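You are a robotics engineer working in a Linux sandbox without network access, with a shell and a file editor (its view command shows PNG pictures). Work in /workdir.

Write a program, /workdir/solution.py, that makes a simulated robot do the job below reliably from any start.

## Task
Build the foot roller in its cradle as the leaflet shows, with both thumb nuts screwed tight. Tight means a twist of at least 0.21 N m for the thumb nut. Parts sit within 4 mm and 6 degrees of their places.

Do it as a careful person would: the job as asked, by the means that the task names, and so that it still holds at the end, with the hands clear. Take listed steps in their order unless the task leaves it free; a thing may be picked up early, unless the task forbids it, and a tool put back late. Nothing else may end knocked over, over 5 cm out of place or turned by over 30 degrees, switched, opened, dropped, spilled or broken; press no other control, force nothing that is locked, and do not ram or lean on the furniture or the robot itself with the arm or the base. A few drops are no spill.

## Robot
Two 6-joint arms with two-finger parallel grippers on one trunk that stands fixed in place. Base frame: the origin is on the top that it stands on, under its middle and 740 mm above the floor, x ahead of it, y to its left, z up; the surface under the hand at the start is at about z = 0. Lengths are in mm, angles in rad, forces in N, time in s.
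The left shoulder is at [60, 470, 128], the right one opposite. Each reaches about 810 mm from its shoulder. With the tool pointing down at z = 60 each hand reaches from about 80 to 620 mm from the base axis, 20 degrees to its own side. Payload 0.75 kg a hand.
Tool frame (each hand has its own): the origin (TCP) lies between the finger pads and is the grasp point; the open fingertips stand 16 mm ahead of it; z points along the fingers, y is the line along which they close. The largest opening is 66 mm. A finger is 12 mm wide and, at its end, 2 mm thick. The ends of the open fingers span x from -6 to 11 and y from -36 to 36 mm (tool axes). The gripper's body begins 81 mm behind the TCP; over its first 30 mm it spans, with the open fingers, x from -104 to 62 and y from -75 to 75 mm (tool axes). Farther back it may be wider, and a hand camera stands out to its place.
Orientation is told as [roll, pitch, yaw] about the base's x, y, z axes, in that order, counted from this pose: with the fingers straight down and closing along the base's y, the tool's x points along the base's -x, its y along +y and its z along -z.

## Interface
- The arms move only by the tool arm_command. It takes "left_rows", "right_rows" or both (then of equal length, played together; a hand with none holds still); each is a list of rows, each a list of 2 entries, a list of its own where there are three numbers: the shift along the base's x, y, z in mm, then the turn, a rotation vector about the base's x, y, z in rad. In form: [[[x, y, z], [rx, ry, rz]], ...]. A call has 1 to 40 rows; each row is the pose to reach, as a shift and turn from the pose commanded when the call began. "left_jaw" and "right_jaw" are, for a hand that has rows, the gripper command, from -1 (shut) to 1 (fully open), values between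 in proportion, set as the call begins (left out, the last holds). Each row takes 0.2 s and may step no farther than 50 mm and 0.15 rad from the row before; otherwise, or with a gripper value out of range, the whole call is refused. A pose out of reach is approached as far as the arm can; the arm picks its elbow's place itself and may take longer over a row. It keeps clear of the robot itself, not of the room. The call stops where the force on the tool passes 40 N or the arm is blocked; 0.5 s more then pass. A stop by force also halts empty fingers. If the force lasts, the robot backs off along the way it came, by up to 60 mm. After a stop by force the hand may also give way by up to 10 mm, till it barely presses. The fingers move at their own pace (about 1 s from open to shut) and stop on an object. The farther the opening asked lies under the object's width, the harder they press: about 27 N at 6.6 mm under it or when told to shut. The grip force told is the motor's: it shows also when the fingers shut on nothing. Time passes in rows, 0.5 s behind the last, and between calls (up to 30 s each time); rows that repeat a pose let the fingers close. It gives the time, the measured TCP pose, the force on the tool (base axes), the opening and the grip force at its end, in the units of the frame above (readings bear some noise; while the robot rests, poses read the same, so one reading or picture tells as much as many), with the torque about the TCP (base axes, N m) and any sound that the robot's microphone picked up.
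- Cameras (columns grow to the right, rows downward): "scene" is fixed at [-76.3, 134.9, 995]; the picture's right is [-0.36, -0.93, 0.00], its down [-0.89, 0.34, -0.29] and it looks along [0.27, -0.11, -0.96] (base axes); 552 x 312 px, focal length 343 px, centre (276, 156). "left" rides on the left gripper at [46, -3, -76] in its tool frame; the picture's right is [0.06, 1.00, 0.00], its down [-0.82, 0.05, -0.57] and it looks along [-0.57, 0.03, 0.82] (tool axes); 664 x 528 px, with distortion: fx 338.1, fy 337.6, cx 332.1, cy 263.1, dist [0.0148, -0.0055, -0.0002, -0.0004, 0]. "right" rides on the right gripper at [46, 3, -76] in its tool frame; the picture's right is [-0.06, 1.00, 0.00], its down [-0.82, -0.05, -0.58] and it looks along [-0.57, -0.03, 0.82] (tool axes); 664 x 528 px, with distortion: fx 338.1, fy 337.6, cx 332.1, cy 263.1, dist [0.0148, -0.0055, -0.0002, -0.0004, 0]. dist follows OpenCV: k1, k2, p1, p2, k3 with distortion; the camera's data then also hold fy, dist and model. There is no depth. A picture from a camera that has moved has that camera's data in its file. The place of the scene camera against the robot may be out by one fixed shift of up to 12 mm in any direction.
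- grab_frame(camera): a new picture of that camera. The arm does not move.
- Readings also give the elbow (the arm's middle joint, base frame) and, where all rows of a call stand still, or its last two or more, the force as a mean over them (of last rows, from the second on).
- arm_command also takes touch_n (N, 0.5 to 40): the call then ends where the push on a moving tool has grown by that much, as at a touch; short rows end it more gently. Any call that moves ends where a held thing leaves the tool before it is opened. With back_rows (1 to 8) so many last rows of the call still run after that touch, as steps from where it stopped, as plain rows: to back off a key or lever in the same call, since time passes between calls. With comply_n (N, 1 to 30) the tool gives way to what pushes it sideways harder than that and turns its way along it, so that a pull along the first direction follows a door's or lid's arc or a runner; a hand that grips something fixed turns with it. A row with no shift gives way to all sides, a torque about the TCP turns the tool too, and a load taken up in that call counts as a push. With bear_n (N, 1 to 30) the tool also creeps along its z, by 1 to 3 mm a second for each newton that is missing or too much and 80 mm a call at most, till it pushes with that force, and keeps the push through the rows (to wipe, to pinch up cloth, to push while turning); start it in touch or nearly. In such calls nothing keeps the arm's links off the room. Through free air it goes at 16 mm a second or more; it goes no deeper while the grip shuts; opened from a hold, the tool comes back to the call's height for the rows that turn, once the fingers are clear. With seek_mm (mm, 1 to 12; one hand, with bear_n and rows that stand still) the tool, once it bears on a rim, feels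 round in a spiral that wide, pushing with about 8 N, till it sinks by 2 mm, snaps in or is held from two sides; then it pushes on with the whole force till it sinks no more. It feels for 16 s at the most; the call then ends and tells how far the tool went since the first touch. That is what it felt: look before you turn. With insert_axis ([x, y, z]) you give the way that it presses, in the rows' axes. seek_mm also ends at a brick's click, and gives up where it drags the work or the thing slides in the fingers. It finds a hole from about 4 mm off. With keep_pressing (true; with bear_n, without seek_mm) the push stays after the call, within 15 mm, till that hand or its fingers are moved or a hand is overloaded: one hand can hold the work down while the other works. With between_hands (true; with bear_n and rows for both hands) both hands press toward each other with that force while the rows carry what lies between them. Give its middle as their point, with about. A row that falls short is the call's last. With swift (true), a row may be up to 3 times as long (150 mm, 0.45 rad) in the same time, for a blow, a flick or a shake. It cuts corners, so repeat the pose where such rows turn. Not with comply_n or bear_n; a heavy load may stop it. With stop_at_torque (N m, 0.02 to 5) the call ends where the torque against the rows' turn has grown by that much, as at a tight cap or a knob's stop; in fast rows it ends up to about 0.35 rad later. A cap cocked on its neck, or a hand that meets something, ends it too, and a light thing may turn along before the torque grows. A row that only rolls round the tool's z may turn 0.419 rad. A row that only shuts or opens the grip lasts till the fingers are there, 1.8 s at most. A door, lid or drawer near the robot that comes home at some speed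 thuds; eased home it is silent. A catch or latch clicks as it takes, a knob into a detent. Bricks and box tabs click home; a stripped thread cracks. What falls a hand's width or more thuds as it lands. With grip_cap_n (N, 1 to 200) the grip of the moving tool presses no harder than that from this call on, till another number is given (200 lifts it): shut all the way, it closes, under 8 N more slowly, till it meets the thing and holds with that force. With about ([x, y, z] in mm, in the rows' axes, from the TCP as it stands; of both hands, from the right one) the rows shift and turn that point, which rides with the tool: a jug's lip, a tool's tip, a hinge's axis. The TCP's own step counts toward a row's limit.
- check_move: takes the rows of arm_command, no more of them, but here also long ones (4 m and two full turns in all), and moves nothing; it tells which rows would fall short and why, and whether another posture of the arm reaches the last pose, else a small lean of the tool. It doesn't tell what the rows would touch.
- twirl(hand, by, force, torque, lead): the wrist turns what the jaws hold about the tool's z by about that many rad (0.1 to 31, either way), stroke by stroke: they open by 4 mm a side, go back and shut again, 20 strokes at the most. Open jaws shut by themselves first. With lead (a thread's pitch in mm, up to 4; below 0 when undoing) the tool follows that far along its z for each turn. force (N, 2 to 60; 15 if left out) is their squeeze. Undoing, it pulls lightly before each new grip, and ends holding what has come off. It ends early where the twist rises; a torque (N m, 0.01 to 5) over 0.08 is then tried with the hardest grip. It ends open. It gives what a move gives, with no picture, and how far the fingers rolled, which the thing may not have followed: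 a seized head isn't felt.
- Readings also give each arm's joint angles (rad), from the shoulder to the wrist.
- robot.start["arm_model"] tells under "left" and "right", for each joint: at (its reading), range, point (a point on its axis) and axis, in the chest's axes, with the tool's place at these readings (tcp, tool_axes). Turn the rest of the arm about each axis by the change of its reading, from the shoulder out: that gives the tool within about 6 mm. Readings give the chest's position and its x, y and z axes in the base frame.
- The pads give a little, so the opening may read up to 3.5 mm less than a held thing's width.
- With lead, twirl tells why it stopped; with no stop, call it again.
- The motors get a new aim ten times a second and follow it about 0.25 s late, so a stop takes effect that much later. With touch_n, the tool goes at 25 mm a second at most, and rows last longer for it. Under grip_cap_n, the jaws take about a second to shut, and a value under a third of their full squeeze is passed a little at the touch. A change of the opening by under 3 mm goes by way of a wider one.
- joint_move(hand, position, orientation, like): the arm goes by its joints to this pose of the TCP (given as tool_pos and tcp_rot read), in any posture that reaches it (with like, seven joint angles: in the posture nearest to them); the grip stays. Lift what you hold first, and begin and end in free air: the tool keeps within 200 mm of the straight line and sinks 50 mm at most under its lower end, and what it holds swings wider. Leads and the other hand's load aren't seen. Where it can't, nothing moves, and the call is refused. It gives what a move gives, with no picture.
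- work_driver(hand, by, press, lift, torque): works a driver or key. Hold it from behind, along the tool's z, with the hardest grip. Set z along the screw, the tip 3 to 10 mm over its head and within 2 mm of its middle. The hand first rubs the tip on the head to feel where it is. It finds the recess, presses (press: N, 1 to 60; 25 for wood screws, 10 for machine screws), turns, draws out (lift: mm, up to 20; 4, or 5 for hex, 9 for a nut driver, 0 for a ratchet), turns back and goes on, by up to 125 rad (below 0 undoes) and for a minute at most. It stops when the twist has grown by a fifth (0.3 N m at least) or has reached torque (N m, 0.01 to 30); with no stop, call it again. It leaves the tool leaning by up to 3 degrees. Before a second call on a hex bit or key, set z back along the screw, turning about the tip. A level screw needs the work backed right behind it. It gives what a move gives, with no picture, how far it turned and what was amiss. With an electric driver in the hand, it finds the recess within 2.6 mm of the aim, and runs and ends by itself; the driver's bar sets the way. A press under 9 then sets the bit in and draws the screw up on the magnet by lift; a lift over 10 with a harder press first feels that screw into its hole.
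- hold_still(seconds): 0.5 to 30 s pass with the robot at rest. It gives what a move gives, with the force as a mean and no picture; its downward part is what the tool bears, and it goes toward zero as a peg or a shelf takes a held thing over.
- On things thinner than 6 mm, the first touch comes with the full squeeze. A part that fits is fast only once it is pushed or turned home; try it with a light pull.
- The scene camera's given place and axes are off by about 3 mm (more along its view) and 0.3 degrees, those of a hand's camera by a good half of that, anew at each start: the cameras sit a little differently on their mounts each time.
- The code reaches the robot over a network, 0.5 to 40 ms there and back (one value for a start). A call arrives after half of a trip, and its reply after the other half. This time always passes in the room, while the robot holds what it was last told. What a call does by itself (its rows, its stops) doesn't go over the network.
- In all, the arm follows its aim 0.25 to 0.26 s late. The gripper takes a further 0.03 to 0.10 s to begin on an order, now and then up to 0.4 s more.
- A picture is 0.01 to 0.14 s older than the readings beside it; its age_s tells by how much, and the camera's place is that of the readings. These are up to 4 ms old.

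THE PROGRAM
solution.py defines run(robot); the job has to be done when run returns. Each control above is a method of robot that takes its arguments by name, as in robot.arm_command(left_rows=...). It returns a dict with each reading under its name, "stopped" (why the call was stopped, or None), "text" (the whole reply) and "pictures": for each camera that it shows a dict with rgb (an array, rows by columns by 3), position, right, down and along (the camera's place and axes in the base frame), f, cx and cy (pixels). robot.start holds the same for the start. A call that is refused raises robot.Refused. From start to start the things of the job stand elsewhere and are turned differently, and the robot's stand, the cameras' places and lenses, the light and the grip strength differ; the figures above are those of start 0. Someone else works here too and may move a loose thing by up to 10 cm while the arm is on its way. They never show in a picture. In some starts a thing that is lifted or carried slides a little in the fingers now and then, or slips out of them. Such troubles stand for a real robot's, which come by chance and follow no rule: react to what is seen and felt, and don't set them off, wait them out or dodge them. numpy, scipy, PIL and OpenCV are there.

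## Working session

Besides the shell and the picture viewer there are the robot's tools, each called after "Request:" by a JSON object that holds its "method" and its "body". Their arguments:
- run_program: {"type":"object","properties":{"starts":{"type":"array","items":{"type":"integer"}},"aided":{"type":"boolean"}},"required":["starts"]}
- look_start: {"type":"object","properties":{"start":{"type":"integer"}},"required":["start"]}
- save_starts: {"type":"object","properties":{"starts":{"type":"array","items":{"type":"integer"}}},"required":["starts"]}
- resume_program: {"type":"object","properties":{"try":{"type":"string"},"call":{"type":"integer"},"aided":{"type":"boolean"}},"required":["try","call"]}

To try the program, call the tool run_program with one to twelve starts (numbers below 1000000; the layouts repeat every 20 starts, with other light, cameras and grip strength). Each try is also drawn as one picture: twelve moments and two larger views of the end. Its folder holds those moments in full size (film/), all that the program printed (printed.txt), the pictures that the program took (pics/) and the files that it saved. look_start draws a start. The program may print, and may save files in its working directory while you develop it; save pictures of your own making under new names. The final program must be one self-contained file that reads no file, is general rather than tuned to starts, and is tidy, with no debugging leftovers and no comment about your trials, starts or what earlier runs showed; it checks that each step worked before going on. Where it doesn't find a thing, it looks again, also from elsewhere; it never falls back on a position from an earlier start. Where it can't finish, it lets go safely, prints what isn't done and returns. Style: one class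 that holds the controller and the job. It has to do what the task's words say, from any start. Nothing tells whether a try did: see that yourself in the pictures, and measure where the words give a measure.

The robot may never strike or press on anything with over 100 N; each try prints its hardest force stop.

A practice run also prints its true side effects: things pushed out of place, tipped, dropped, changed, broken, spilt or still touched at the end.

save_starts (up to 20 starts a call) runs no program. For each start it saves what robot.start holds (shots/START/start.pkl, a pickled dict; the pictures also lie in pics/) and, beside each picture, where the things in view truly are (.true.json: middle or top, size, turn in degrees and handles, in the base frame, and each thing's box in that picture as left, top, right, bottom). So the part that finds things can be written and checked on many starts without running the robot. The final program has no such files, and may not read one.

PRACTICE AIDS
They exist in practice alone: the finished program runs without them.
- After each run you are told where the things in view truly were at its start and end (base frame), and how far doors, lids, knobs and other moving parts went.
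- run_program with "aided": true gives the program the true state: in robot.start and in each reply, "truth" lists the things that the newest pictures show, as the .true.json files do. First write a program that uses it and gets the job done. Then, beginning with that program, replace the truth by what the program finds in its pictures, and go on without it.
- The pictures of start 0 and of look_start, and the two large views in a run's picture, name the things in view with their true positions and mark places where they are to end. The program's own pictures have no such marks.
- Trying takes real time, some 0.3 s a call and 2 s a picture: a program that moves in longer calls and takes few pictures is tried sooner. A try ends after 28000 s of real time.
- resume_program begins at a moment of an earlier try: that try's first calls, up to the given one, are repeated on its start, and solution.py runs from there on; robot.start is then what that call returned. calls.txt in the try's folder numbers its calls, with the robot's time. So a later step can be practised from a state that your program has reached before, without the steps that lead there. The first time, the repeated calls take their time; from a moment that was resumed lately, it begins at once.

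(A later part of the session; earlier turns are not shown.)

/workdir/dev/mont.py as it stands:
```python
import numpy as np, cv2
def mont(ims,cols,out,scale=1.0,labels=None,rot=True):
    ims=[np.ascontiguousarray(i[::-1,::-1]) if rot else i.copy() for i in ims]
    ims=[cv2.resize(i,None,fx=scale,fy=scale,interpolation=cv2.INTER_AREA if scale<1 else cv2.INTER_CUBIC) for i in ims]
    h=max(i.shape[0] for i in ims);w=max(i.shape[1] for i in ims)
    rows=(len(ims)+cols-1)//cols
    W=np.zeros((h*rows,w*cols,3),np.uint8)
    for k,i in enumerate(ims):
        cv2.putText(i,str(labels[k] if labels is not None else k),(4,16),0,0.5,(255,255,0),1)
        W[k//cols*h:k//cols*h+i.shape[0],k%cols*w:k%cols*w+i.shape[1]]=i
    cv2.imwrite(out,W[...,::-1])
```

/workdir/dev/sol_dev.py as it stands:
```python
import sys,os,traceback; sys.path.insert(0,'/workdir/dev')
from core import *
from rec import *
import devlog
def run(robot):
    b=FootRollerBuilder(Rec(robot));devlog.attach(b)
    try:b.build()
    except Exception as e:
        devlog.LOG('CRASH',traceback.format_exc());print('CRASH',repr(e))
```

Request:
{"method": "run_program", "body": {"starts": [52,53,54,55,56,57,58,59,60,61,62,65]}}

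```text
start 52: the program ran to its end; ended at 848 s after 582 calls; force stops 0; side effects: none; picture: runs/018_start52/film.png
truly, at the start (base frame, mm): upper cheek middle [328.0, -381.0, 7.0], turned 170.0 degrees; axle middle [311.0, 197.0, 69.0], turned -86.0 degrees; axle middle [314.0, 152.0, 69.0], turned -86.0 degrees; axle middle [317.0, 107.0, 69.0], turned -86.0 degrees; ribbed roller middle [105.0, -33.0, 25.0], turned 17.0 degrees; ribbed roller middle [122.0, 115.0, 25.0], turned 101.0 degrees; ribbed roller middle [263.0, 354.0, 25.0], turned 178.0 degrees; ribbed roller middle [169.0, 225.0, 25.0], turned -63.0 degrees; fluted bead middle [324.0, -155.0, 16.0], turned -141.0 degrees; fluted bead middle [71.0, -213.0, 16.0], turned 30.0 degrees; fluted bead middle [380.0, -67.0, 16.0], turned 73.0 degrees; thumb nut middle [252.0, -290.0, 11.0], turned 136.0 degrees; thumb nut middle [402.0, -256.0, 11.0], turned 7.0 degrees; roller frame middle [230.0, -20.0, 81.0], turned -90.0 degrees; axle holder middle [314.0, 152.0, 18.0], turned -86.0 degrees; roller leaflet middle [521.0, -7.0, 133.0], turned -89.0 degrees
truly, at the end (base frame, mm): upper cheek middle [229.0, -19.0, 133.0], turned -90.0 degrees; axle middle [230.0, -65.0, 76.0], turned -110.0 degrees; axle middle [230.0, 27.0, 76.0], turned -124.0 degrees; axle middle [230.0, -19.0, 76.0], turned -107.0 degrees; ribbed roller middle [231.0, -65.0, 51.0], turned -15.0 degrees; ribbed roller middle [230.0, 27.0, 51.0], turned 90.0 degrees; ribbed roller middle [231.0, 27.0, 100.0], turned 122.0 degrees; ribbed roller middle [230.0, -65.0, 100.0], turned -85.0 degrees; fluted bead middle [229.0, -19.0, 75.0], turned -96.0 degrees; fluted bead middle [230.0, -19.0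, 42.0], turned 30.0 degrees; fluted bead middle [230.0, -18.0, 108.0], turned 98.0 degrees; thumb nut middle [230.0, -103.0, 150.0], turned 165.0 degrees; thumb nut middle [230.0, 63.0, 150.0], turned -95.0 degrees; axle holder middle [310.0, 156.0, 18.0], turned -86.0 degrees
The foot roller is built and both thumb nuts are tight.

start 53: the program ran to its end; ended at 885 s after 595 calls; force stops 0; side effects: none; picture: runs/018_start53/film.png
truly, at the start (base frame, mm): upper cheek middle [554.0, -265.0, 7.0], turned 175.0 degrees; axle middle [380.0, 360.0, 69.0], turned -91.0 degrees; axle middle [378.0, 315.0, 69.0], turned -91.0 degrees; axle middle [377.0, 270.0, 69.0], turned -91.0 degrees; ribbed roller middle [353.0, 83.0, 25.0], turned 78.0 degrees; ribbed roller middle [395.0, 146.0, 25.0], turned -95.0 degrees; ribbed roller middle [90.0, 196.0, 25.0], turned 32.0 degrees; ribbed roller middle [258.0, 256.0, 25.0], turned -100.0 degrees; fluted bead middle [196.0, -321.0, 16.0], turned 82.0 degrees; fluted bead middle [354.0, -177.0, 16.0], turned 164.0 degrees; fluted bead middle [387.0, -317.0, 16.0], turned 48.0 degrees; thumb nut middle [154.0, -106.0, 11.0], turned 11.0 degrees; thumb nut middle [202.0, -23.0, 11.0], turned 173.0 degrees; roller frame middle [280.0, 30.0, 81.0], turned -90.0 degrees; roller leaflet middle [573.0, 59.0, 133.0], turned -90.0 degrees; axle holder middle [378.0, 315.0, 18.0], turned -91.0 degrees
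truly, at the end (base frame, mm): upper cheek middle [280.0, 31.0, 133.0], turned -90.0 degrees; axle middle [281.0, 77.0, 76.0], turned -172.0 degrees; axle middle [280.0, 31.0, 76.0], turned -100.0 degrees; ribbed roller middle [281.0, 77.0, 100.0], turned 1.0 degrees; ribbed roller middle [279.0, -16.0, 100.0], turned -138.0 degrees; ribbed roller middle [281.0, 77.0, 51.0], turned 16.0 degrees; ribbed roller middle [279.0, -16.0, 51.0], turned -146.0 degrees; fluted bead middle [281.0, 31.0, 108.0], turned 17.0 degrees; fluted bead middle [280.0, 31.0, 42.0], turned -151.0 degrees; fluted bead middle [281.0, 31.0, 75.0], turned 113.0 degrees; thumb nut middle [280.0, -53.0, 150.0], turned -6.0 degrees; thumb nut middle [280.0, 113.0, 150.0], turned -140.0 degrees; axle holder middle [369.0, 319.0, 18.0], turned -92.0 degrees; roller frame middle [280.0, 30.0, 81.0], turned -90.0 degrees
The foot roller is built and both thumb nuts are tight.

start 54: the program ran to its end; ended at 801 s after 536 calls; force stops 0; side effects: none; picture: runs/018_start54/film.png
truly, at the start (base frame, mm): upper cheek middle [368.0, -283.0, 7.0], turned -77.0 degrees; axle middle [369.0, 241.0, 69.0], turned -85.0 degrees; axle middle [373.0, 197.0, 69.0], turned -85.0 degrees; axle middle [377.0, 152.0, 69.0], turned -85.0 degrees; ribbed roller middle [297.0, 257.0, 25.0], turned 80.0 degrees; ribbed roller middle [303.0, 442.0, 25.0], turned -12.0 degrees; ribbed roller middle [226.0, 261.0, 25.0], turned -155.0 degrees; ribbed roller middle [190.0, 109.0, 25.0], turned 160.0 degrees; fluted bead middle [108.0, -239.0, 16.0], turned -144.0 degrees; fluted bead middle [187.0, -127.0, 16.0], turned -152.0 degrees; fluted bead middle [560.0, -201.0, 16.0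], turned 109.0 degrees; thumb nut middle [278.0, -177.0, 11.0], turned 0.0 degrees; thumb nut middle [368.0, -62.0, 11.0], turned -176.0 degrees; axle holder middle [373.0, 197.0, 18.0], turned -85.0 degrees; roller frame middle [280.0, 30.0, 81.0], turned -90.0 degrees; roller leaflet middle [567.0, 103.0, 133.0], turned -87.0 degrees
truly, at the end (base frame, mm): upper cheek middle [281.0, 31.0, 133.0], turned -90.0 degrees; axle middle [281.0, 77.0, 76.0], turned -146.0 degrees; axle middle [280.0, 31.0, 76.0], turned -104.0 degrees; ribbed roller middle [281.0, 77.0, 100.0], turned -3.0 degrees; ribbed roller middle [281.0, 77.0, 51.0], turned -93.0 degrees; ribbed roller middle [279.0, -15.0, 51.0], turned 166.0 degrees; ribbed roller middle [280.0, -15.0, 100.0], turned 124.0 degrees; fluted bead middle [281.0, 31.0, 75.0], turned 136.0 degrees; fluted bead middle [280.0, 31.0, 42.0], turned -131.0 degrees; fluted bead middle [281.0, 31.0, 108.0], turned -95.0 degrees; thumb nut middle [280.0, 113.0, 150.0], turned -126.0 degrees; axle holder middle [366.0, 205.0, 18.0], turned -85.0 degrees; roller leaflet middle [567.0, 103.0, 133.0], turned -87.0 degrees; roller frame middle [280.0, 30.0, 81.0], turned -90.0 degrees
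The foot roller is built and both thumb nuts are tight.

start 55: the program ran to its end; ended at 801 s after 543 calls; force stops 0; side effects: none; picture: runs/018_start55/film.png
truly, at the start (base frame, mm): upper cheek middle [507.0, -453.0, 7.0], turned 175.0 degrees; axle middle [461.0, 212.0, 69.0], turned -104.0 degrees; axle middle [451.0, 169.0, 69.0], turned -104.0 degrees; axle middle [440.0, 125.0, 69.0], turned -104.0 degrees; ribbed roller middle [320.0, 185.0, 25.0], turned 152.0 degrees; ribbed roller middle [389.0, 311.0, 25.0], turned -80.0 degrees; ribbed roller middle [466.0, 347.0, 25.0], turned -18.0 degrees; ribbed roller middle [268.0, 316.0, 25.0], turned -63.0 degrees; fluted bead middle [228.0, -243.0, 16.0], turned 10.0 degrees; fluted bead middle [338.0, -412.0, 16.0], turned -179.0 degrees; thumb nut middle [394.0, 4.0, 11.0], turned -51.0 degrees; roller frame middle [330.0, -20.0, 81.0], turned -90.0 degrees; axle holder middle [451.0, 169.0, 18.0], turned -104.0 degrees; roller leaflet middle [533.0, -144.0, 133.0], turned -91.0 degrees
truly, at the end (base frame, mm): upper cheek middle [330.0, -20.0, 133.0], turned -90.0 degrees; axle middle [330.0, -20.0, 76.0], turned -124.0 degrees; axle middle [330.0, 26.0, 76.0], turned -122.0 degrees; ribbed roller middle [329.0, -66.0, 51.0], turned 116.0 degrees; ribbed roller middle [329.0, -67.0, 100.0], turned -136.0 degrees; ribbed roller middle [330.0, 25.0, 100.0], turned -97.0 degrees; ribbed roller middle [331.0, 25.0, 51.0], turned -119.0 degrees; fluted bead middle [331.0, -20.0, 42.0], turned -65.0 degrees; fluted bead middle [330.0, -20.0, 75.0], turned -102.0 degrees; thumb nut middle [330.0, 63.0, 150.0], turned 22.0 degrees; axle holder middle [446.0, 172.0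, 18.0], turned -103.0 degrees; roller leaflet middle [533.0, -144.0, 133.0], turned -91.0 degrees; roller frame middle [330.0, -20.0, 81.0], turned -90.0 degrees
The foot roller is built and both thumb nuts are tight.

start 56: the program ran to its end; ended at 1205 s after 802 calls; force stops 0; side effects: none; picture: runs/018_start56/film.png
truly, at the start (base frame, mm): upper cheek middle [395.0, -230.0, 7.0], turned 32.0 degrees; axle middle [395.0, 322.0, 69.0], turned -91.0 degrees; axle middle [394.0, 277.0, 69.0], turned -91.0 degrees; axle middle [393.0, 232.0, 69.0], turned -91.0 degrees; ribbed roller middle [308.0, 187.0, 25.0], turned -153.0 degrees; ribbed roller middle [251.0, 313.0, 25.0], turned 100.0 degrees; ribbed roller middle [440.0, 77.0, 25.0], turned -143.0 degrees; ribbed roller middle [529.0, 340.0, 25.0], turned -83.0 degrees; fluted bead middle [231.0, -260.0, 16.0], turned 5.0 degrees; fluted bead middle [251.0, -19.0, 16.0], turned -161.0 degrees; fluted bead middle [236.0, -390.0, 16.0], turned 178.0 degrees; thumb nut middle [446.0, -17.0, 11.0], turned 92.0 degrees; thumb nut middle [96.0, -125.0, 11.0], turned 68.0 degrees; roller frame middle [330.0, -20.0, 81.0], turned -90.0 degrees; axle holder middle [394.0, 277.0, 18.0], turned -91.0 degrees; roller leaflet middle [614.0, -55.0, 133.0], turned -87.0 degrees
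truly, at the end (base frame, mm): upper cheek middle [330.0, -19.0, 133.0], turned 90.0 degrees; axle middle [330.0, 27.0, 76.0], turned -146.0 degrees; ribbed roller middle [329.0, -65.0, 51.0], turned 170.0 degrees; ribbed roller middle [331.0, 27.0, 51.0], turned 159.0 degrees; fluted bead middle [330.0, -19.0, 42.0], turned -111.0 degrees; thumb nut middle [310.0, 40.0, 155.0], turned 171.0 degrees; thumb nut middle [330.0, -103.0, 150.0], turned 57.0 degrees; axle holder middle [386.0, 280.0, 18.0], turned -90.0 degrees; roller frame middle [330.0, -20.0, 81.0], turned -90.0 degrees
Not done (no nut is found within reach). Still to be fitted: nut.

start 57: the program ran to its end; ended at 836 s after 540 calls; force stops 0; side effects: none; picture: runs/018_start57/film.png
truly, at the start (base frame, mm): upper cheek middle [277.0, -409.0, 7.0], turned 53.0 degrees; axle middle [289.0, 264.0, 69.0], turned -93.0 degrees; axle middle [287.0, 219.0, 69.0], turned -93.0 degrees; axle middle [285.0, 174.0, 69.0], turned -93.0 degrees; ribbed roller middle [86.0, 292.0, 25.0], turned 118.0 degrees; ribbed roller middle [4.0, 227.0, 25.0], turned -98.0 degrees; ribbed roller middle [244.0, -160.0, 25.0], turned -82.0 degrees; ribbed roller middle [313.0, -76.0, 25.0], turned 15.0 degrees; fluted bead middle [84.0, 86.0, 16.0], turned 45.0 degrees; fluted bead middle [301.0, -243.0, 16.0], turned -10.0 degrees; fluted bead middle [135.0, -308.0, 16.0], turned -103.0 degrees; thumb nut middle [-54.0, -247.0, 11.0], turned 157.0 degrees; thumb nut middle [90.0, -168.0, 11.0], turned 131.0 degrees; axle holder middle [287.0, 219.0, 18.0], turned -93.0 degrees
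truly, at the end (base frame, mm): upper cheek middle [181.0, 31.0, 133.0], turned 90.0 degrees; axle middle [180.0, 77.0, 76.0], turned -146.0 degrees; axle middle [180.0, 31.0, 76.0], turned -103.0 degrees; axle middle [180.0, -15.0, 76.0], turned -101.0 degrees; ribbed roller middle [181.0, 77.0, 51.0], turned 103.0 degrees; ribbed roller middle [179.0, -15.0, 51.0], turned -90.0 degrees; ribbed roller middle [181.0, 77.0, 100.0], turned -51.0 degrees; ribbed roller middle [179.0, -15.0, 100.0], turned 45.0 degrees; fluted bead middle [181.0, 31.0, 75.0], turned -17.0 degrees; fluted bead middle [180.0, 31.0, 42.0], turned 34.0 degrees; fluted bead middle [181.0, 30.0, 108.0], turned 141.0 degrees; thumb nut middle [180.0, -53.0, 150.0], turned 114.0 degrees; thumb nut middle [180.0, 113.0, 150.0], turned -26.0 degrees; axle holder middle [283.0, 227.0, 18.0], turned -93.0 degrees
The foot roller is built and both thumb nuts are tight.

start 58: the program ran to its end; ended at 848 s after 571 calls; force stops 0; side effects: none; picture: runs/018_start58/film.png
truly, at the start (base frame, mm): upper cheek middle [256.0, -254.0, 7.0], turned -97.0 degrees; axle middle [280.0, 282.0, 69.0], turned -64.0 degrees; axle middle [300.0, 242.0, 69.0], turned -64.0 degrees; axle middle [319.0, 201.0, 69.0], turned -64.0 degrees; ribbed roller middle [292.0, 451.0, 25.0], turned -31.0 degrees; ribbed roller middle [70.0, 261.0, 25.0], turned 72.0 degrees; ribbed roller middle [188.0, 259.0, 25.0], turned 109.0 degrees; ribbed roller middle [-1.0, 103.0, 25.0], turned -57.0 degrees; fluted bead middle [35.0, -107.0, 16.0], turned 131.0 degrees; fluted bead middle [299.0, 46.0, 16.0], turned 40.0 degrees; fluted bead middle [300.0, -62.0, 16.0], turned 100.0 degrees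; thumb nut middle [83.0, -339.0, 11.0], turned 132.0 degrees; thumb nut middle [196.0, -397.0, 11.0], turned -135.0 degrees; roller leaflet middle [474.0, 48.0, 133.0], turned -89.0 degrees; axle holder middle [300.0, 242.0, 18.0], turned -64.0 degrees; roller frame middle [180.0, 30.0, 81.0], turned -90.0 degrees
truly, at the end (base frame, mm): upper cheek middle [181.0, 31.0, 133.0], turned -90.0 degrees; axle middle [180.0, 76.0, 76.0], turned -106.0 degrees; axle middle [181.0, 30.0, 76.0], turned -103.0 degrees; axle middle [180.0, -16.0, 76.0], turned -101.0 degrees; ribbed roller middle [179.0, -16.0, 100.0], turned -114.0 degrees; ribbed roller middle [181.0, 76.0, 51.0], turned 76.0 degrees; ribbed roller middle [180.0, -16.0, 51.0], turned 72.0 degrees; ribbed roller middle [181.0, 77.0, 100.0], turned -94.0 degrees; fluted bead middle [181.0, 30.0, 108.0], turned 153.0 degrees; fluted bead middle [181.0, 30.0, 42.0], turned 8.0 degrees; fluted bead middle [181.0, 30.0, 75.0], turned 133.0 degrees; thumb nut middle [180.0, -53.0, 150.0], turned -71.0 degrees; thumb nut middle [180.0, 113.0, 150.0], turned -179.0 degrees; axle holder middle [294.0, 249.0, 18.0], turned -64.0 degrees; roller leaflet middle [474.0, 48.0, 133.0], turned -89.0 degrees
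The foot roller is built and both thumb nuts are tight.

start 59: the program ran to its end; ended at 843 s after 591 calls; force stops 0; side effects: none; picture: runs/018_start59/film.png
truly, at the start (base frame, mm): upper cheek middle [396.0, -175.0, 7.0], turned -84.0 degrees; axle middle [424.0, 211.0, 69.0], turned -89.0 degrees; ribbed roller middle [153.0, 14.0, 25.0], turned 163.0 degrees; ribbed roller middle [221.0, 236.0, 25.0], turned 179.0 degrees; ribbed roller middle [417.0, 117.0, 25.0], turned 89.0 degrees; fluted bead middle [184.0, 118.0, 16.0], turned -162.0 degrees; fluted bead middle [220.0, -176.0, 16.0], turned 95.0 degrees; fluted bead middle [153.0, -215.0, 16.0], turned -56.0 degrees; thumb nut middle [276.0, -226.0, 11.0], turned 38.0 degrees; thumb nut middle [493.0, -331.0, 11.0], turned 28.0 degrees; roller frame middle [280.0, 30.0, 81.0], turned -90.0 degrees; roller leaflet middle [569.0, -5.0, 133.0], turned -90.0 degrees; axle holder middle [424.0, 256.0, 18.0], turned -89.0 degrees
truly, at the end (base frame, mm): upper cheek middle [279.0, 30.0, 133.0], turned -90.0 degrees; axle middle [280.0, 76.0, 76.0], turned -169.0 degrees; axle middle [280.0, 30.0, 76.0], turned -101.0 degrees; ribbed roller middle [279.0, -16.0, 51.0], turned 173.0 degrees; ribbed roller middle [280.0, 76.0, 100.0], turned -21.0 degrees; ribbed roller middle [279.0, -16.0, 100.0], turned 146.0 degrees; ribbed roller middle [280.0, 76.0, 51.0], turned 45.0 degrees; fluted bead middle [279.0, 31.0, 42.0], turned -95.0 degrees; fluted bead middle [279.0, 31.0, 108.0], turned 132.0 degrees; fluted bead middle [280.0, 31.0, 75.0], turned -33.0 degrees; thumb nut middle [280.0, -53.0, 150.0], turned 56.0 degrees; thumb nut middle [280.0, 113.0,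 150.0], turned 77.0 degrees; axle holder middle [415.0, 258.0, 18.0], turned -91.0 degrees; roller frame middle [280.0, 30.0, 81.0], turned -90.0 degrees
The foot roller is built and both thumb nuts are tight.

start 60: the program ran to its end; ended at 825 s after 538 calls; force stops 0; side effects: none; picture: runs/018_start60/film.png
truly, at the start (base frame, mm): upper cheek middle [390.0, -213.0, 7.0], turned 97.0 degrees; axle middle [409.0, 277.0, 69.0], turned -88.0 degrees; axle middle [410.0, 232.0, 69.0], turned -88.0 degrees; axle middle [411.0, 187.0, 69.0], turned -88.0 degrees; ribbed roller middle [287.0, 241.0, 25.0], turned 100.0 degrees; ribbed roller middle [205.0, 318.0, 25.0], turned -134.0 degrees; ribbed roller middle [391.0, 67.0, 25.0], turned 2.0 degrees; fluted bead middle [300.0, -217.0, 16.0], turned -37.0 degrees; fluted bead middle [412.0, -70.0, 16.0], turned 108.0 degrees; fluted bead middle [181.0, -60.0, 16.0], turned -124.0 degrees; thumb nut middle [104.0, -233.0, 11.0], turned 43.0 degrees; roller frame middle [280.0, 30.0, 81.0], turned -90.0 degrees; roller leaflet middle [568.0, 62.0, 133.0], turned -90.0 degrees; axle holder middle [410.0, 232.0, 18.0], turned -88.0 degrees
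truly, at the end (base frame, mm): upper cheek middle [280.0, 31.0, 133.0], turned 90.0 degrees; axle middle [280.0, 76.0, 76.0], turned -147.0 degrees; axle middle [280.0, 31.0, 76.0], turned -102.0 degrees; ribbed roller middle [281.0, -15.0, 51.0], turned -147.0 degrees; ribbed roller middle [280.0, 77.0, 51.0], turned 56.0 degrees; ribbed roller middle [280.0, -16.0, 100.0], turned -163.0 degrees; ribbed roller middle [280.0, 77.0, 100.0], turned -43.0 degrees; fluted bead middle [280.0, 32.0, 75.0], turned 10.0 degrees; fluted bead middle [280.0, 32.0, 108.0], turned 153.0 degrees; fluted bead middle [280.0, 31.0, 42.0], turned -89.0 degrees; thumb nut middle [280.0, -53.0, 150.0], turned 23.0 degrees; thumb nut middle [280.0, 113.0, 150.0], turned 63.0 degrees; axle holder middle [402.0, 238.0, 18.0], turned -88.0 degrees; roller frame middle [280.0, 30.0, 81.0], turned -90.0 degrees
The foot roller is built and both thumb nuts are tight.

start 61: the program ran to its end; ended at 861 s after 595 calls; force stops 0; side effects: none; picture: runs/018_start61/film.png
truly, at the start (base frame, mm): upper cheek middle [125.0, -188.0, 7.0], turned -47.0 degrees; axle middle [386.0, 313.0, 69.0], turned -97.0 degrees; axle middle [380.0, 268.0, 69.0], turned -97.0 degrees; axle middle [374.0, 223.0, 69.0], turned -97.0 degrees; ribbed roller middle [147.0, 68.0, 25.0], turned -152.0 degrees; ribbed roller middle [163.0, 336.0, 25.0], turned 127.0 degrees; ribbed roller middle [228.0, 212.0, 25.0], turned 42.0 degrees; ribbed roller middle [352.0, 386.0, 25.0], turned 67.0 degrees; fluted bead middle [336.0, -362.0, 16.0], turned -61.0 degrees; fluted bead middle [530.0, -228.0, 16.0], turned 86.0 degrees; fluted bead middle [267.0, -382.0, 16.0], turned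 121.0 degrees; thumb nut middle [411.0, -82.0, 11.0], turned -140.0 degrees; thumb nut middle [395.0, -150.0, 11.0], turned -105.0 degrees; roller frame middle [280.0, 30.0, 81.0], turned -90.0 degrees; axle holder middle [380.0, 268.0, 18.0], turned -97.0 degrees; roller leaflet middle [556.0, 28.0, 133.0], turned -90.0 degrees
truly, at the end (base frame, mm): upper cheek middle [281.0, 30.0, 133.0], turned -90.0 degrees; axle middle [281.0, 76.0, 76.0], turned -148.0 degrees; axle middle [280.0, 30.0, 76.0], turned -97.0 degrees; ribbed roller middle [279.0, -17.0, 51.0], turned -136.0 degrees; ribbed roller middle [280.0, 75.0, 51.0], turned 96.0 degrees; ribbed roller middle [279.0, -17.0, 100.0], turned -16.0 degrees; ribbed roller middle [280.0, 75.0, 100.0], turned 22.0 degrees; fluted bead middle [281.0, 29.0, 42.0], turned 13.0 degrees; fluted bead middle [281.0, 30.0, 108.0], turned -94.0 degrees; fluted bead middle [281.0, 29.0, 75.0], turned 146.0 degrees; thumb nut middle [280.0, 113.0, 150.0], turned -150.0 degrees; thumb nut middle [280.0, -53.0, 150.0], turned -78.0 degrees; axle holder middle [371.0, 271.0, 18.0], turned -97.0 degrees; roller frame middle [280.0, 30.0, 81.0], turned -90.0 degrees
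The foot roller is built and both thumb nuts are tight.

start 62: the program ran to its end; ended at 875 s after 586 calls; force stops 0; side effects: none; picture: runs/018_start62/film.png
truly, at the start (base frame, mm): upper cheek middle [445.0, -356.0, 7.0], turned 74.0 degrees; axle middle [449.0, 269.0, 69.0], turned -88.0 degrees; axle middle [451.0, 224.0, 69.0], turned -88.0 degrees; axle middle [453.0, 179.0, 69.0], turned -88.0 degrees; ribbed roller middle [458.0, 372.0, 25.0], turned 63.0 degrees; ribbed roller middle [184.0, 202.0, 25.0], turned 115.0 degrees; ribbed roller middle [603.0, 248.0, 25.0], turned -69.0 degrees; ribbed roller middle [320.0, 218.0, 25.0], turned 156.0 degrees; fluted bead middle [154.0, -208.0, 16.0], turned -160.0 degrees; fluted bead middle [204.0, -44.0, 16.0], turned -160.0 degrees; fluted bead middle [459.0, -111.0, 16.0], turned -150.0 degrees; thumb nut middle [310.0, -334.0, 11.0], turned -123.0 degrees; thumb nut middle [436.0, -8.0, 11.0], turned 126.0 degrees; roller frame middle [330.0, -20.0, 81.0], turned -90.0 degrees; axle holder middle [451.0, 224.0, 18.0], turned -88.0 degrees; roller leaflet middle [615.0, -61.0, 133.0], turned -92.0 degrees
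truly, at the end (base frame, mm): upper cheek middle [330.0, -20.0, 133.0], turned 90.0 degrees; axle middle [330.0, -19.0, 76.0], turned -120.0 degrees; axle middle [330.0, 27.0, 76.0], turned -151.0 degrees; ribbed roller middle [331.0, 27.0, 100.0], turned -18.0 degrees; ribbed roller middle [329.0, -65.0, 51.0], turned -135.0 degrees; ribbed roller middle [331.0, 27.0, 51.0], turned 104.0 degrees; fluted bead middle [330.0, -19.0, 75.0], turned -141.0 degrees; fluted bead middle [330.0, -19.0, 108.0], turned -141.0 degrees; fluted bead middle [330.0, -19.0, 42.0], turned -107.0 degrees; thumb nut middle [330.0, -103.0, 150.0], turned -100.0 degrees; thumb nut middle [330.0, 63.0, 150.0], turned 61.0 degrees; axle holder middle [444.0, 227.0, 18.0], turned -87.0 degrees; roller frame middle [330.0, -20.0, 81.0], turned -90.0 degrees
The foot roller is built and both thumb nuts are tight.

start 65: the program ran to its end; ended at 814 s after 543 calls; force stops 0; side effects: none; picture: runs/018_start65/film.png
truly, at the start (base frame, mm): upper cheek middle [416.0, -297.0, 7.0], turned -167.0 degrees; axle middle [410.0, 311.0, 69.0], turned -96.0 degrees; axle middle [405.0, 266.0, 69.0], turned -96.0 degrees; axle middle [401.0, 221.0, 69.0], turned -96.0 degrees; ribbed roller middle [370.0, 109.0, 25.0], turned -180.0 degrees; ribbed roller middle [157.0, 220.0, 25.0], turned 115.0 degrees; ribbed roller middle [328.0, 219.0, 25.0], turned -72.0 degrees; ribbed roller middle [290.0, 398.0, 25.0], turned -150.0 degrees; fluted bead middle [359.0, -137.0, 16.0], turned -62.0 degrees; fluted bead middle [407.0, 22.0, 16.0], turned -23.0 degrees; fluted bead middle [21.0, -179.0, 16.0], turned -34.0 degrees; thumb nut middle [172.0, -278.0,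 11.0], turned -46.0 degrees; thumb nut middle [221.0, -216.0, 11.0], turned 0.0 degrees; roller frame middle [280.0, 30.0, 81.0], turned -90.0 degrees; axle holder middle [405.0, 266.0, 18.0], turned -96.0 degrees; roller leaflet middle [565.0, 59.0, 133.0], turned -87.0 degrees
truly, at the end (base frame, mm): upper cheek middle [280.0, 31.0, 133.0], turned -90.0 degrees; axle middle [280.0, 76.0, 76.0], turned -158.0 degrees; axle middle [280.0, 31.0, 76.0], turned -101.0 degrees; ribbed roller middle [281.0, 76.0, 100.0], turned 124.0 degrees; ribbed roller middle [279.0, -17.0, 51.0], turned 89.0 degrees; ribbed roller middle [279.0, -16.0, 100.0], turned -157.0 degrees; ribbed roller middle [280.0, 76.0, 51.0], turned 137.0 degrees; fluted bead middle [280.0, 31.0, 108.0], turned -27.0 degrees; fluted bead middle [280.0, 31.0, 42.0], turned -55.0 degrees; fluted bead middle [280.0, 31.0, 75.0], turned -45.0 degrees; thumb nut middle [280.0, 113.0, 150.0], turned -55.0 degrees; thumb nut middle [280.0, -53.0, 150.0], turned 13.0 degrees; axle holder middle [400.0, 268.0, 18.0], turned -96.0 degrees; roller frame middle [280.0, 30.0, 81.0], turned -90.0 degrees
The foot roller is built and both thumb nuts are tight.
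```

```bash
cd /workdir/runs/018_start56; ls; ls pics | wc -l; ls pics | grep png | tr '\n' ' '; echo; wc calls.txt; sed -n '1,3p' calls.txt | cut -c1-300; tail -n 330 calls.txt | cut -c1-160 | head -150
```

```text
calls.txt
film
film.png
pics
printed.txt
solution.py
400
000_left.png 000_right.png 000_scene.png 004_left.png 007_left.png 009_left.png 012_left.png 015_right.png 018_right.png 020_right.png 023_right.png 027_left.png 029_left.png 032_left.png 034_left.png 037_left.png 039_left.png 043_right.png 046_right.png 048_right.png 051_right.png 053_right.png 056_right.png 060_left.png 062_left.png 072_left.png 089_left.png 091_left.png 093_left.png 099_left.png 117_left.png 120_left.png 122_left.png 128_left.png 139_left.png 141_left.png 143_left.png 151_left.png 166_left.png 175_left.png 177_left.png 180_left.png 185_left.png 203_left.png 205_left.png 207_left.png 214_left.png 241_left.png 243_left.png 246_left.png 252_left.png 270_left.png 274_right.png 276_right.png 282_right.png 295_right.png 297_right.png 299_right.png 307_right.png 315_right.png 332_right.png 340_right.png 344_left.png 346_left.png 352_left.png 366_left.png 369_right.png 371_right.png 379_right.png 392_right.png 394_right.png 396_right.png 403_right.png 488_right.png 490_right.png 492_right.png 500_right.png 511_left.png 513_left.png 522_left.png 529_left.png 541_left.png 553_left.png 560_left.png 567_left.png 583_left.png 594_left.png 600_left.png 606_left.png 610_left.png 613_left.png 615_left.png 617_scene.png 619_left.png 621_left.png 623_left.png 625_left.png 628_right.png 630_right.png 632_right.png 634_right.png 637_right.png 639_right.png 641_right.png 645_left.png 647_left.png 649_left.png 651_left.png 653_left.png 655_left.png 657_left.png 659_left.png 661_left.png 664_right.png 667_right.png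 669_right.png 672_left.png 674_left.png 676_left.png 678_left.png 680_left.png 682_left.png 685_right.png 687_right.png 690_right.png 692_right.png 694_right.png 696_right.png 698_scene.png 700_left.png 702_left.png 704_left.png 706_left.png 709_right.png 711_right.png 713_right.png 715_right.png 718_right.png 720_right.png 722_right.png 725_left.png 728_left.png 730_left.png 732_left.png 734_left.png 736_left.png 738_left.png 740_left.png 742_left.png 745_right.png 747_right.png 749_right.png 753_left.png 755_left.png 757_left.png 759_left.png 761_left.png 763_left.png 766_right.png 768_right.png 770_right.png 772_right.png 774_right.png 776_right.png 779_scene.png 781_left.png 783_left.png 785_left.png 787_left.png 790_right.png 792_right.png 794_right.png 796_right.png 799_right.png 801_right.png 803_right.png 806_left.png 808_left.png 810_left.png 813_left.png 815_left.png 817_left.png 819_left.png 821_left.png 823_left.png 826_right.png 828_right.png 830_right.png 833_left.png 835_left.png 837_left.png 839_left.png 842_left.png 844_left.png 847_right.png 849_right.png 851_right.png 853_right.png 855_right.png 857_right.png 
  802  3208 18979 calls.txt
1 0.7 s joint_move
2 1.4 s joint_move
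3 3.3 s arm_command
473 660.1 s arm_command
474 662.2 s arm_command
475 664.5 s arm_command
476 664.5 s grab_frame
477 666.1 s arm_command
478 667.2 s arm_command
479 667.9 s arm_command
480 668.6 s arm_command
481 669.3 s arm_command
482 671.0 s arm_command
483 671.0 s grab_frame
484 671.8 s arm_command
485 672.5 s arm_command
486 673.2 s arm_command
487 673.9 s arm_command
488 674.6 s arm_command
489 675.3 s arm_command
490 676.0 s arm_command
491 676.7 s arm_command
492 677.5 s arm_command
493 678.1 s arm_command
494 679.9 s arm_command
495 679.9 s grab_frame
496 680.7 s arm_command
497 681.4 s arm_command
498 682.1 s arm_command
499 682.8 s arm_command
500 683.5 s arm_command
501 684.2 s arm_command
502 685.0 s arm_command
503 685.8 s arm_command
504 686.5 s arm_command
505 687.2 s arm_command
506 688.9 s arm_command
507 688.9 s grab_frame
508 689.7 s arm_command
509 690.4 s arm_command
510 691.1 s arm_command
511 691.8 s arm_command
512 692.5 s arm_command
513 694.0 s arm_command
514 694.0 s grab_frame
515 694.8 s arm_command
516 695.6 s arm_command
517 696.3 s arm_command
518 697.0 s arm_command
519 698.7 s arm_command
520 698.7 s grab_frame
521 699.6 s arm_command
522 700.3 s arm_command
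523 701.0 s arm_command
524 701.7 s arm_command
525 702.4 s arm_command
526 703.1 s arm_command
527 703.8 s arm_command
528 704.5 s arm_command
529 705.2 s arm_command
530 705.9 s arm_command
531 706.6 s arm_command
532 707.3 s arm_command
533 708.0 s arm_command
534 708.8 s arm_command
535 710.5 s arm_command
536 710.5 s grab_frame
537 711.4 s arm_command
538 712.1 s arm_command
539 712.8 s arm_command
540 713.5 s arm_command
541 714.2 s arm_command
542 714.9 s arm_command
543 715.6 s arm_command
544 716.3 s arm_command
545 717.0 s arm_command
546 718.7 s arm_command
547 718.7 s grab_frame
548 719.6 s arm_command
549 720.3 s arm_command
550 721.0 s arm_command
551 721.7 s arm_command
552 723.2 s arm_command
553 723.2 s grab_frame
554 724.0 s arm_command
555 724.7 s arm_command
556 725.5 s arm_command
557 726.2 s arm_command
558 727.9 s arm_command
559 727.9 s grab_frame
560 729.3 s arm_command
561 730.2 s arm_command
562 732.3 s arm_command
563 732.3 s grab_frame
564 735.7 s arm_command
565 735.7 s grab_frame
566 741.4 s arm_command
567 741.4 s grab_frame
568 745.4 s arm_command
569 745.4 s grab_frame
570 747.4 s arm_command
571 747.4 s grab_frame
572 749.4 s arm_command
573 749.4 s grab_frame
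574 752.7 s arm_command
575 752.7 s grab_frame
576 755.9 s arm_command
577 755.9 s grab_frame
578 758.0 s arm_command
579 759.9 s arm_command
580 759.9 s grab_frame
581 761.9 s arm_command
582 761.9 s grab_frame
583 765.2 s arm_command
584 765.2 s grab_frame
585 768.4 s arm_command
586 768.4 s grab_frame
587 770.5 s arm_command
588 773.7 s arm_command
589 773.7 s grab_frame
590 777.1 s arm_command
591 777.1 s grab_frame
592 782.6 s arm_command
593 782.6 s grab_frame
594 786.5 s arm_command
595 789.2 s arm_command
596 789.2 s grab_frame
597 792.6 s arm_command
598 792.6 s grab_frame
599 797.7 s arm_command
600 797.7 s grab_frame
601 800.6 s arm_command
602 800.6 s grab_frame
603 803.7 s arm_command
604 803.7 s grab_frame
605 808.9 s arm_command
606 808.9 s grab_frame
607 812.0 s arm_command
608 812.0 s grab_frame
609 815.1 s arm_command
610 815.1 s grab_frame
611 820.3 s arm_command
612 820.3 s grab_frame
613 824.9 s arm_command
614 827.8 s arm_command
615 827.8 s grab_frame
616 831.2 s arm_command
617 831.2 s grab_frame
618 836.5 s arm_command
619 836.5 s grab_frame
620 840.8 s arm_command
621 842.4 s arm_command
622 842.4 s grab_frame
```

View /workdir/runs/018_start56/film.png

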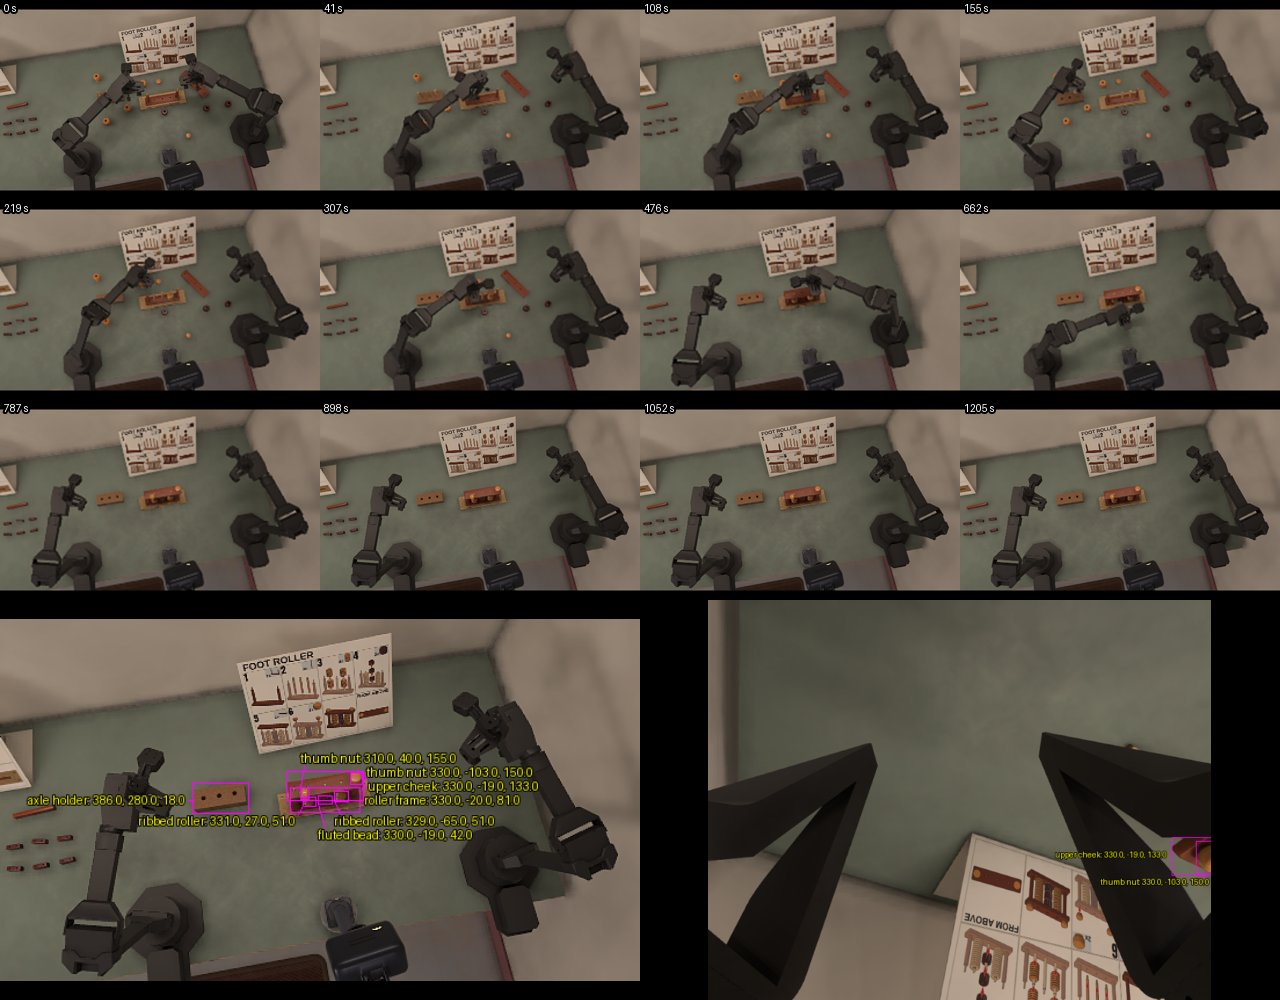

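```bash
cd /workdir/runs/018_start56/pics; cat ../../../dev/m.py; python ../../../dev/m.py 0.7 4 511_left.png 513_left.png 522_left.png 529_left.png 541_left.png 553_left.png 560_left.png 567_left.png 583_left.png 594_left.png 600_left.png 606_left.png 610_left.png 613_left.png 615_left.png 403_right.png; cat 522_left.json
```

```text
import sys,cv2,glob,numpy as np
from mont import mont
# usage: m.py scale cols [crop x0,y0,x1,y1] files...
sc=float(sys.argv[1]);cols=int(sys.argv[2]);fs=sys.argv[3:];crop=None
if ',' in fs[0] and '/' not in fs[0]:crop=list(map(int,fs.pop(0).split(',')))
ims=[cv2.imread(f)[...,::-1] for f in fs]
if crop:ims=[i[crop[1]:crop[3],crop[0]:crop[2]] for i in ims]
mont(ims,cols,'/workdir/pics/h.png',sc,[f.split('start')[-1][:-4] for f in fs],rot=False)
{"position": [331.6, 86.4, 262.8], "right": [0.9854, 0.1615, -0.0544], "down": [0.1641, -0.8117, 0.5606], "along": [0.0465, -0.5613, -0.8263], "f": 338.1, "cx": 332.1, "cy": 263.1, "fy": 337.6, "dist": [0.0148, -0.0055, -0.0002, -0.0004, 0], "model": "radial", "age_s": 0.116}
```

View /workdir/pics/h.png

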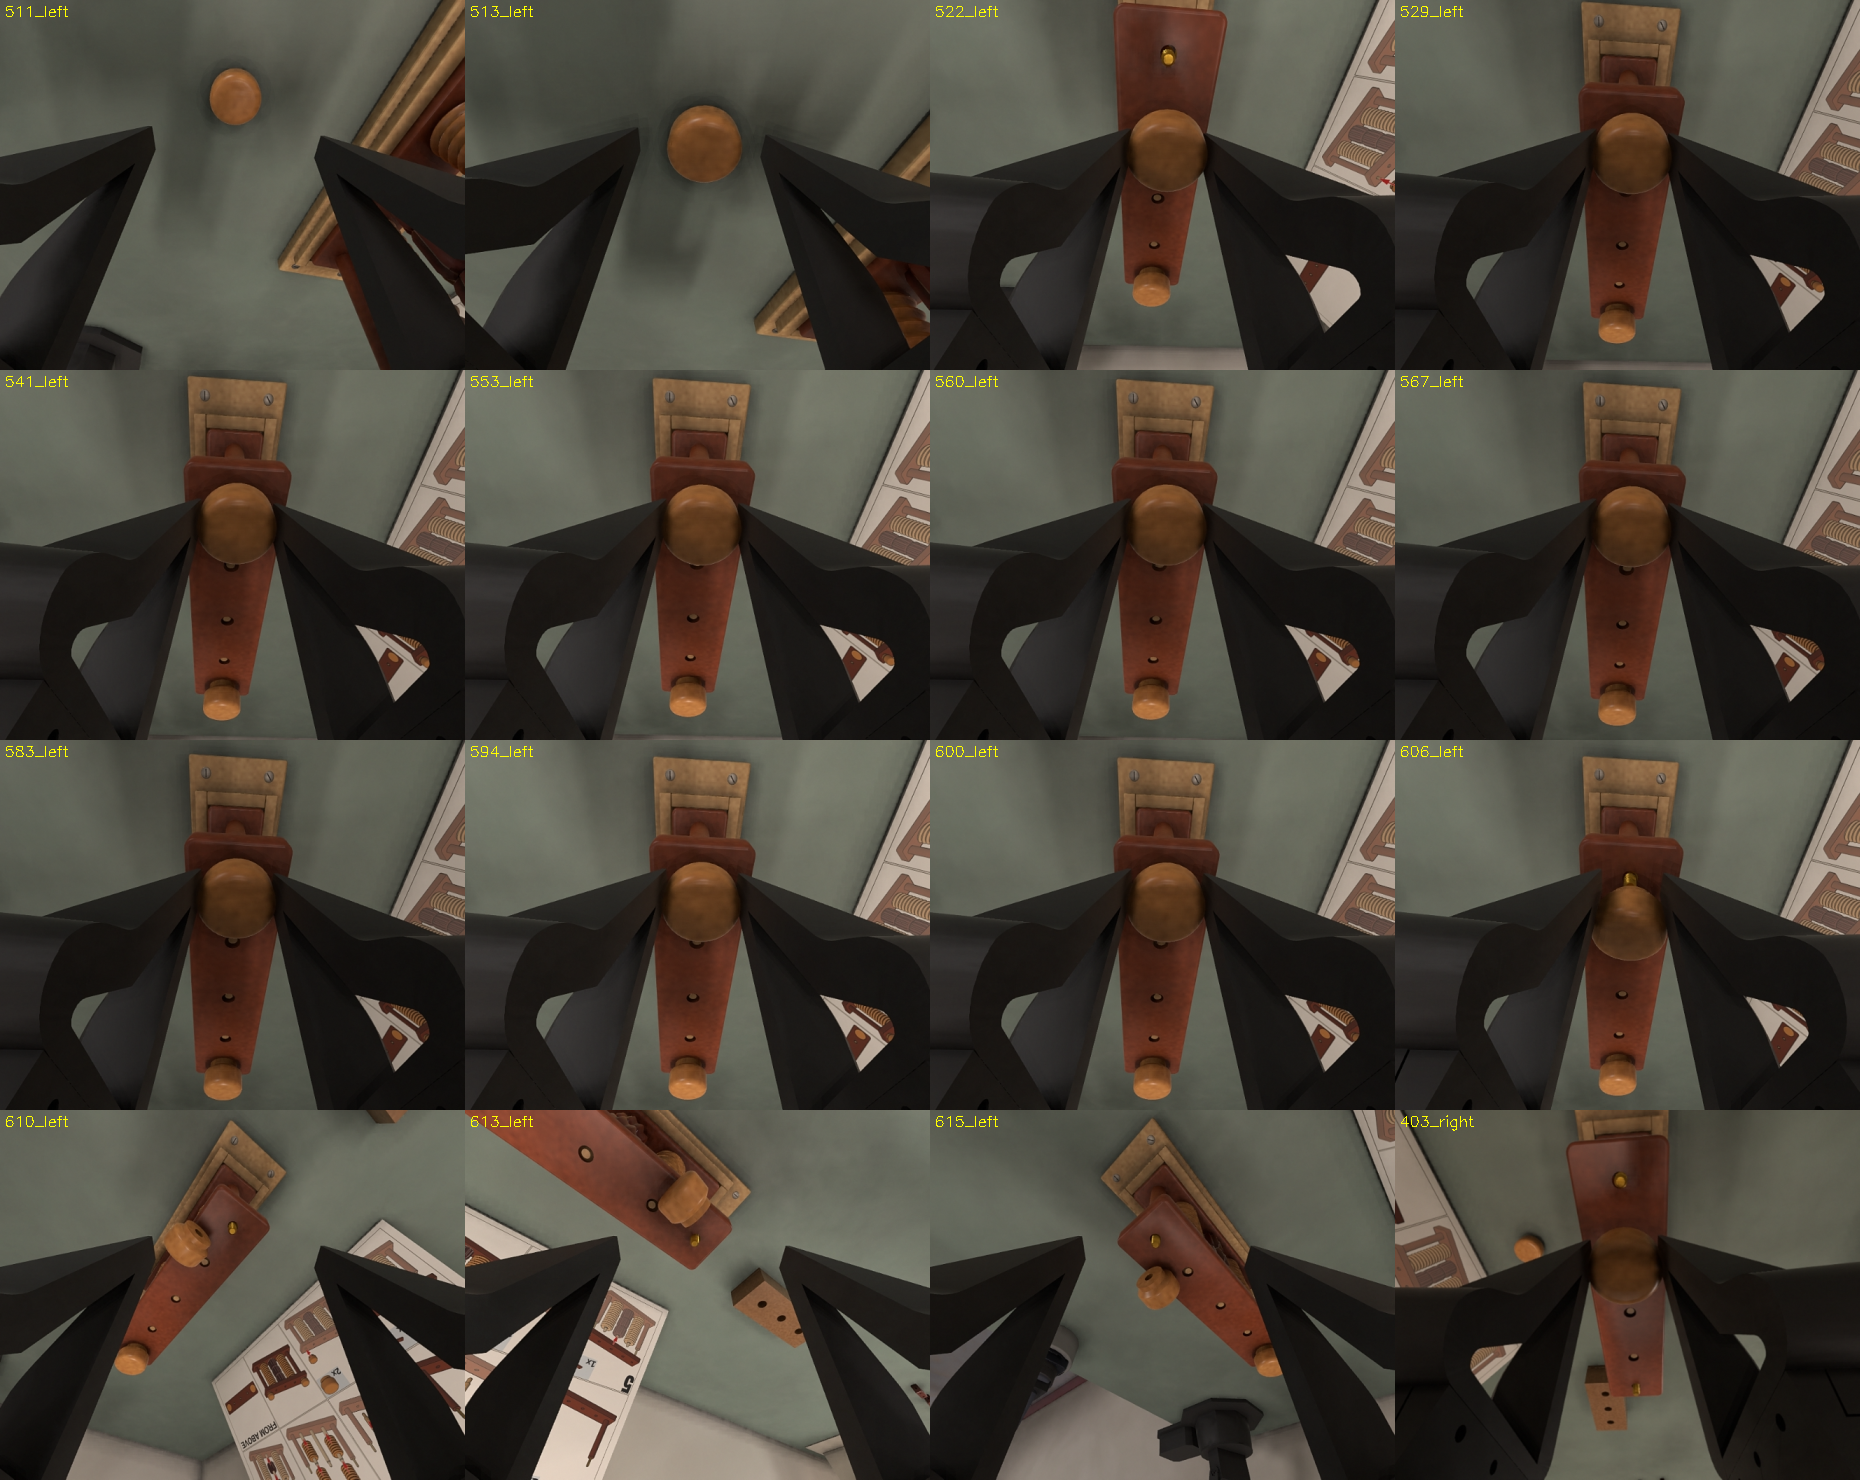

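```bash
cd /workdir/dev; cp sol_dev.py ../solution.py; for d in ../runs/018_*; do echo $d $(ls $d/pics | grep -c png); done; cat rec.py; cat t41.py
```

```text
../runs/018_start52 80
../runs/018_start53 90
../runs/018_start54 79
../runs/018_start55 78
../runs/018_start56 200
../runs/018_start57 78
../runs/018_start58 84
../runs/018_start59 80
../runs/018_start60 87
../runs/018_start61 83
../runs/018_start62 91
../runs/018_start65 79
"""dev: record / replay proxy"""
import pickle,time,cv2,numpy as np
def pack(r):
    r=dict(r)
    r['pictures']={k:dict(p,rgb=cv2.imencode('.png',np.asarray(p['rgb']))[1]) for k,p in r.get('pictures',{}).items()}
    return r
def unpack(r):
    r=dict(r)
    r['pictures']={k:dict(p,rgb=cv2.imdecode(p['rgb'],1)) for k,p in r.get('pictures',{}).items()}
    return r
class Rec:
    def __init__(s,robot):
        s.r=robot;s.start=robot.start;s.Refused=robot.Refused;s.f=open('rec.pkl','wb');s.n=0;s.truth=robot.start.get('truth')
        pickle.dump(('start',{},pack(robot.start)),s.f)
    def __getattr__(s,name):
        def call(**k):
            s.n+=1
            r=getattr(s.r,name)(**k);pickle.dump((name,k,pack(r)),s.f);s.f.flush();s.truth=r.get('truth');return r
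        return call
def load(run):
    o=[]
    with open(f'/workdir/runs/{run}/rec.pkl','rb') as f:
        while 1:
            try:o.append(pickle.load(f))
            except Exception:return o
class Replay:
    class Refused(Exception):pass
    def __init__(s,run):
        s.log=load(run);s.start=unpack(s.log[0][2]);s.n=0;s.truth=s.start.get('truth')
    def __getattr__(s,name):
        def call(**k):
            s.n+=1
            if s.n>=len(s.log):raise EOFError
            n,kk,r=s.log[s.n]
            assert n==name,(s.n,n,name)
            s.truth=r.get('truth');return unpack(r)
        return call
import sys,os,pickle,importlib,copy
from rec import *
import devlog
os.chdir('/tmp');devlog.S['show']=False
for run in sys.argv[1:]:
    core=importlib.import_module('core'+run[:3])
    R=Replay(run);b=core.FootRollerBuilder(R);devlog.attach(b,'/tmp/x.txt');out=[]
    mh=b.measure_held;lc=b.look_closely
    def measure(hand,view):
        h=b.held[hand]
        out.append(dict(what='held',run=run,n=R.n,kind=h.kind,prior=h.in_tool.copy(),pic=R.log[R.n][2]['pictures'][hand],read=b.read_tool(hand),opening=b.opening(hand),tool=view.tool,camera=view.camera,truth=devlog.TRUTH(h.kind,(view.tool@h.in_tool)[:3,3]),frame=b.frame,built=list(b.built)))
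        return mh(hand,view)
    def close(hand,part):
        prior=part.pose.copy();look=b.look
        def l(c):
            view=look(c)
            out.append(dict(what='close',run=run,n=R.n,kind=part.kind,prior=prior,pic=R.log[R.n][2]['pictures'][hand],read=b.read_tool(hand),opening=b.opening(hand),tool=view.tool,camera=view.camera,truth=devlog.TRUTH(part.kind,prior[:3,3]),frame=b.frame))
            return view
        b.look=l
        try:return lc(hand,part)
        finally:b.look=look
    b.measure_held=measure;b.look_closely=close
    try:b.build()
    except Exception as e:print(run,repr(e))
    pickle.dump(out,open(f'/workdir/dev/held_{run}.pkl','wb'));print(run,len(out),flush=True)
```

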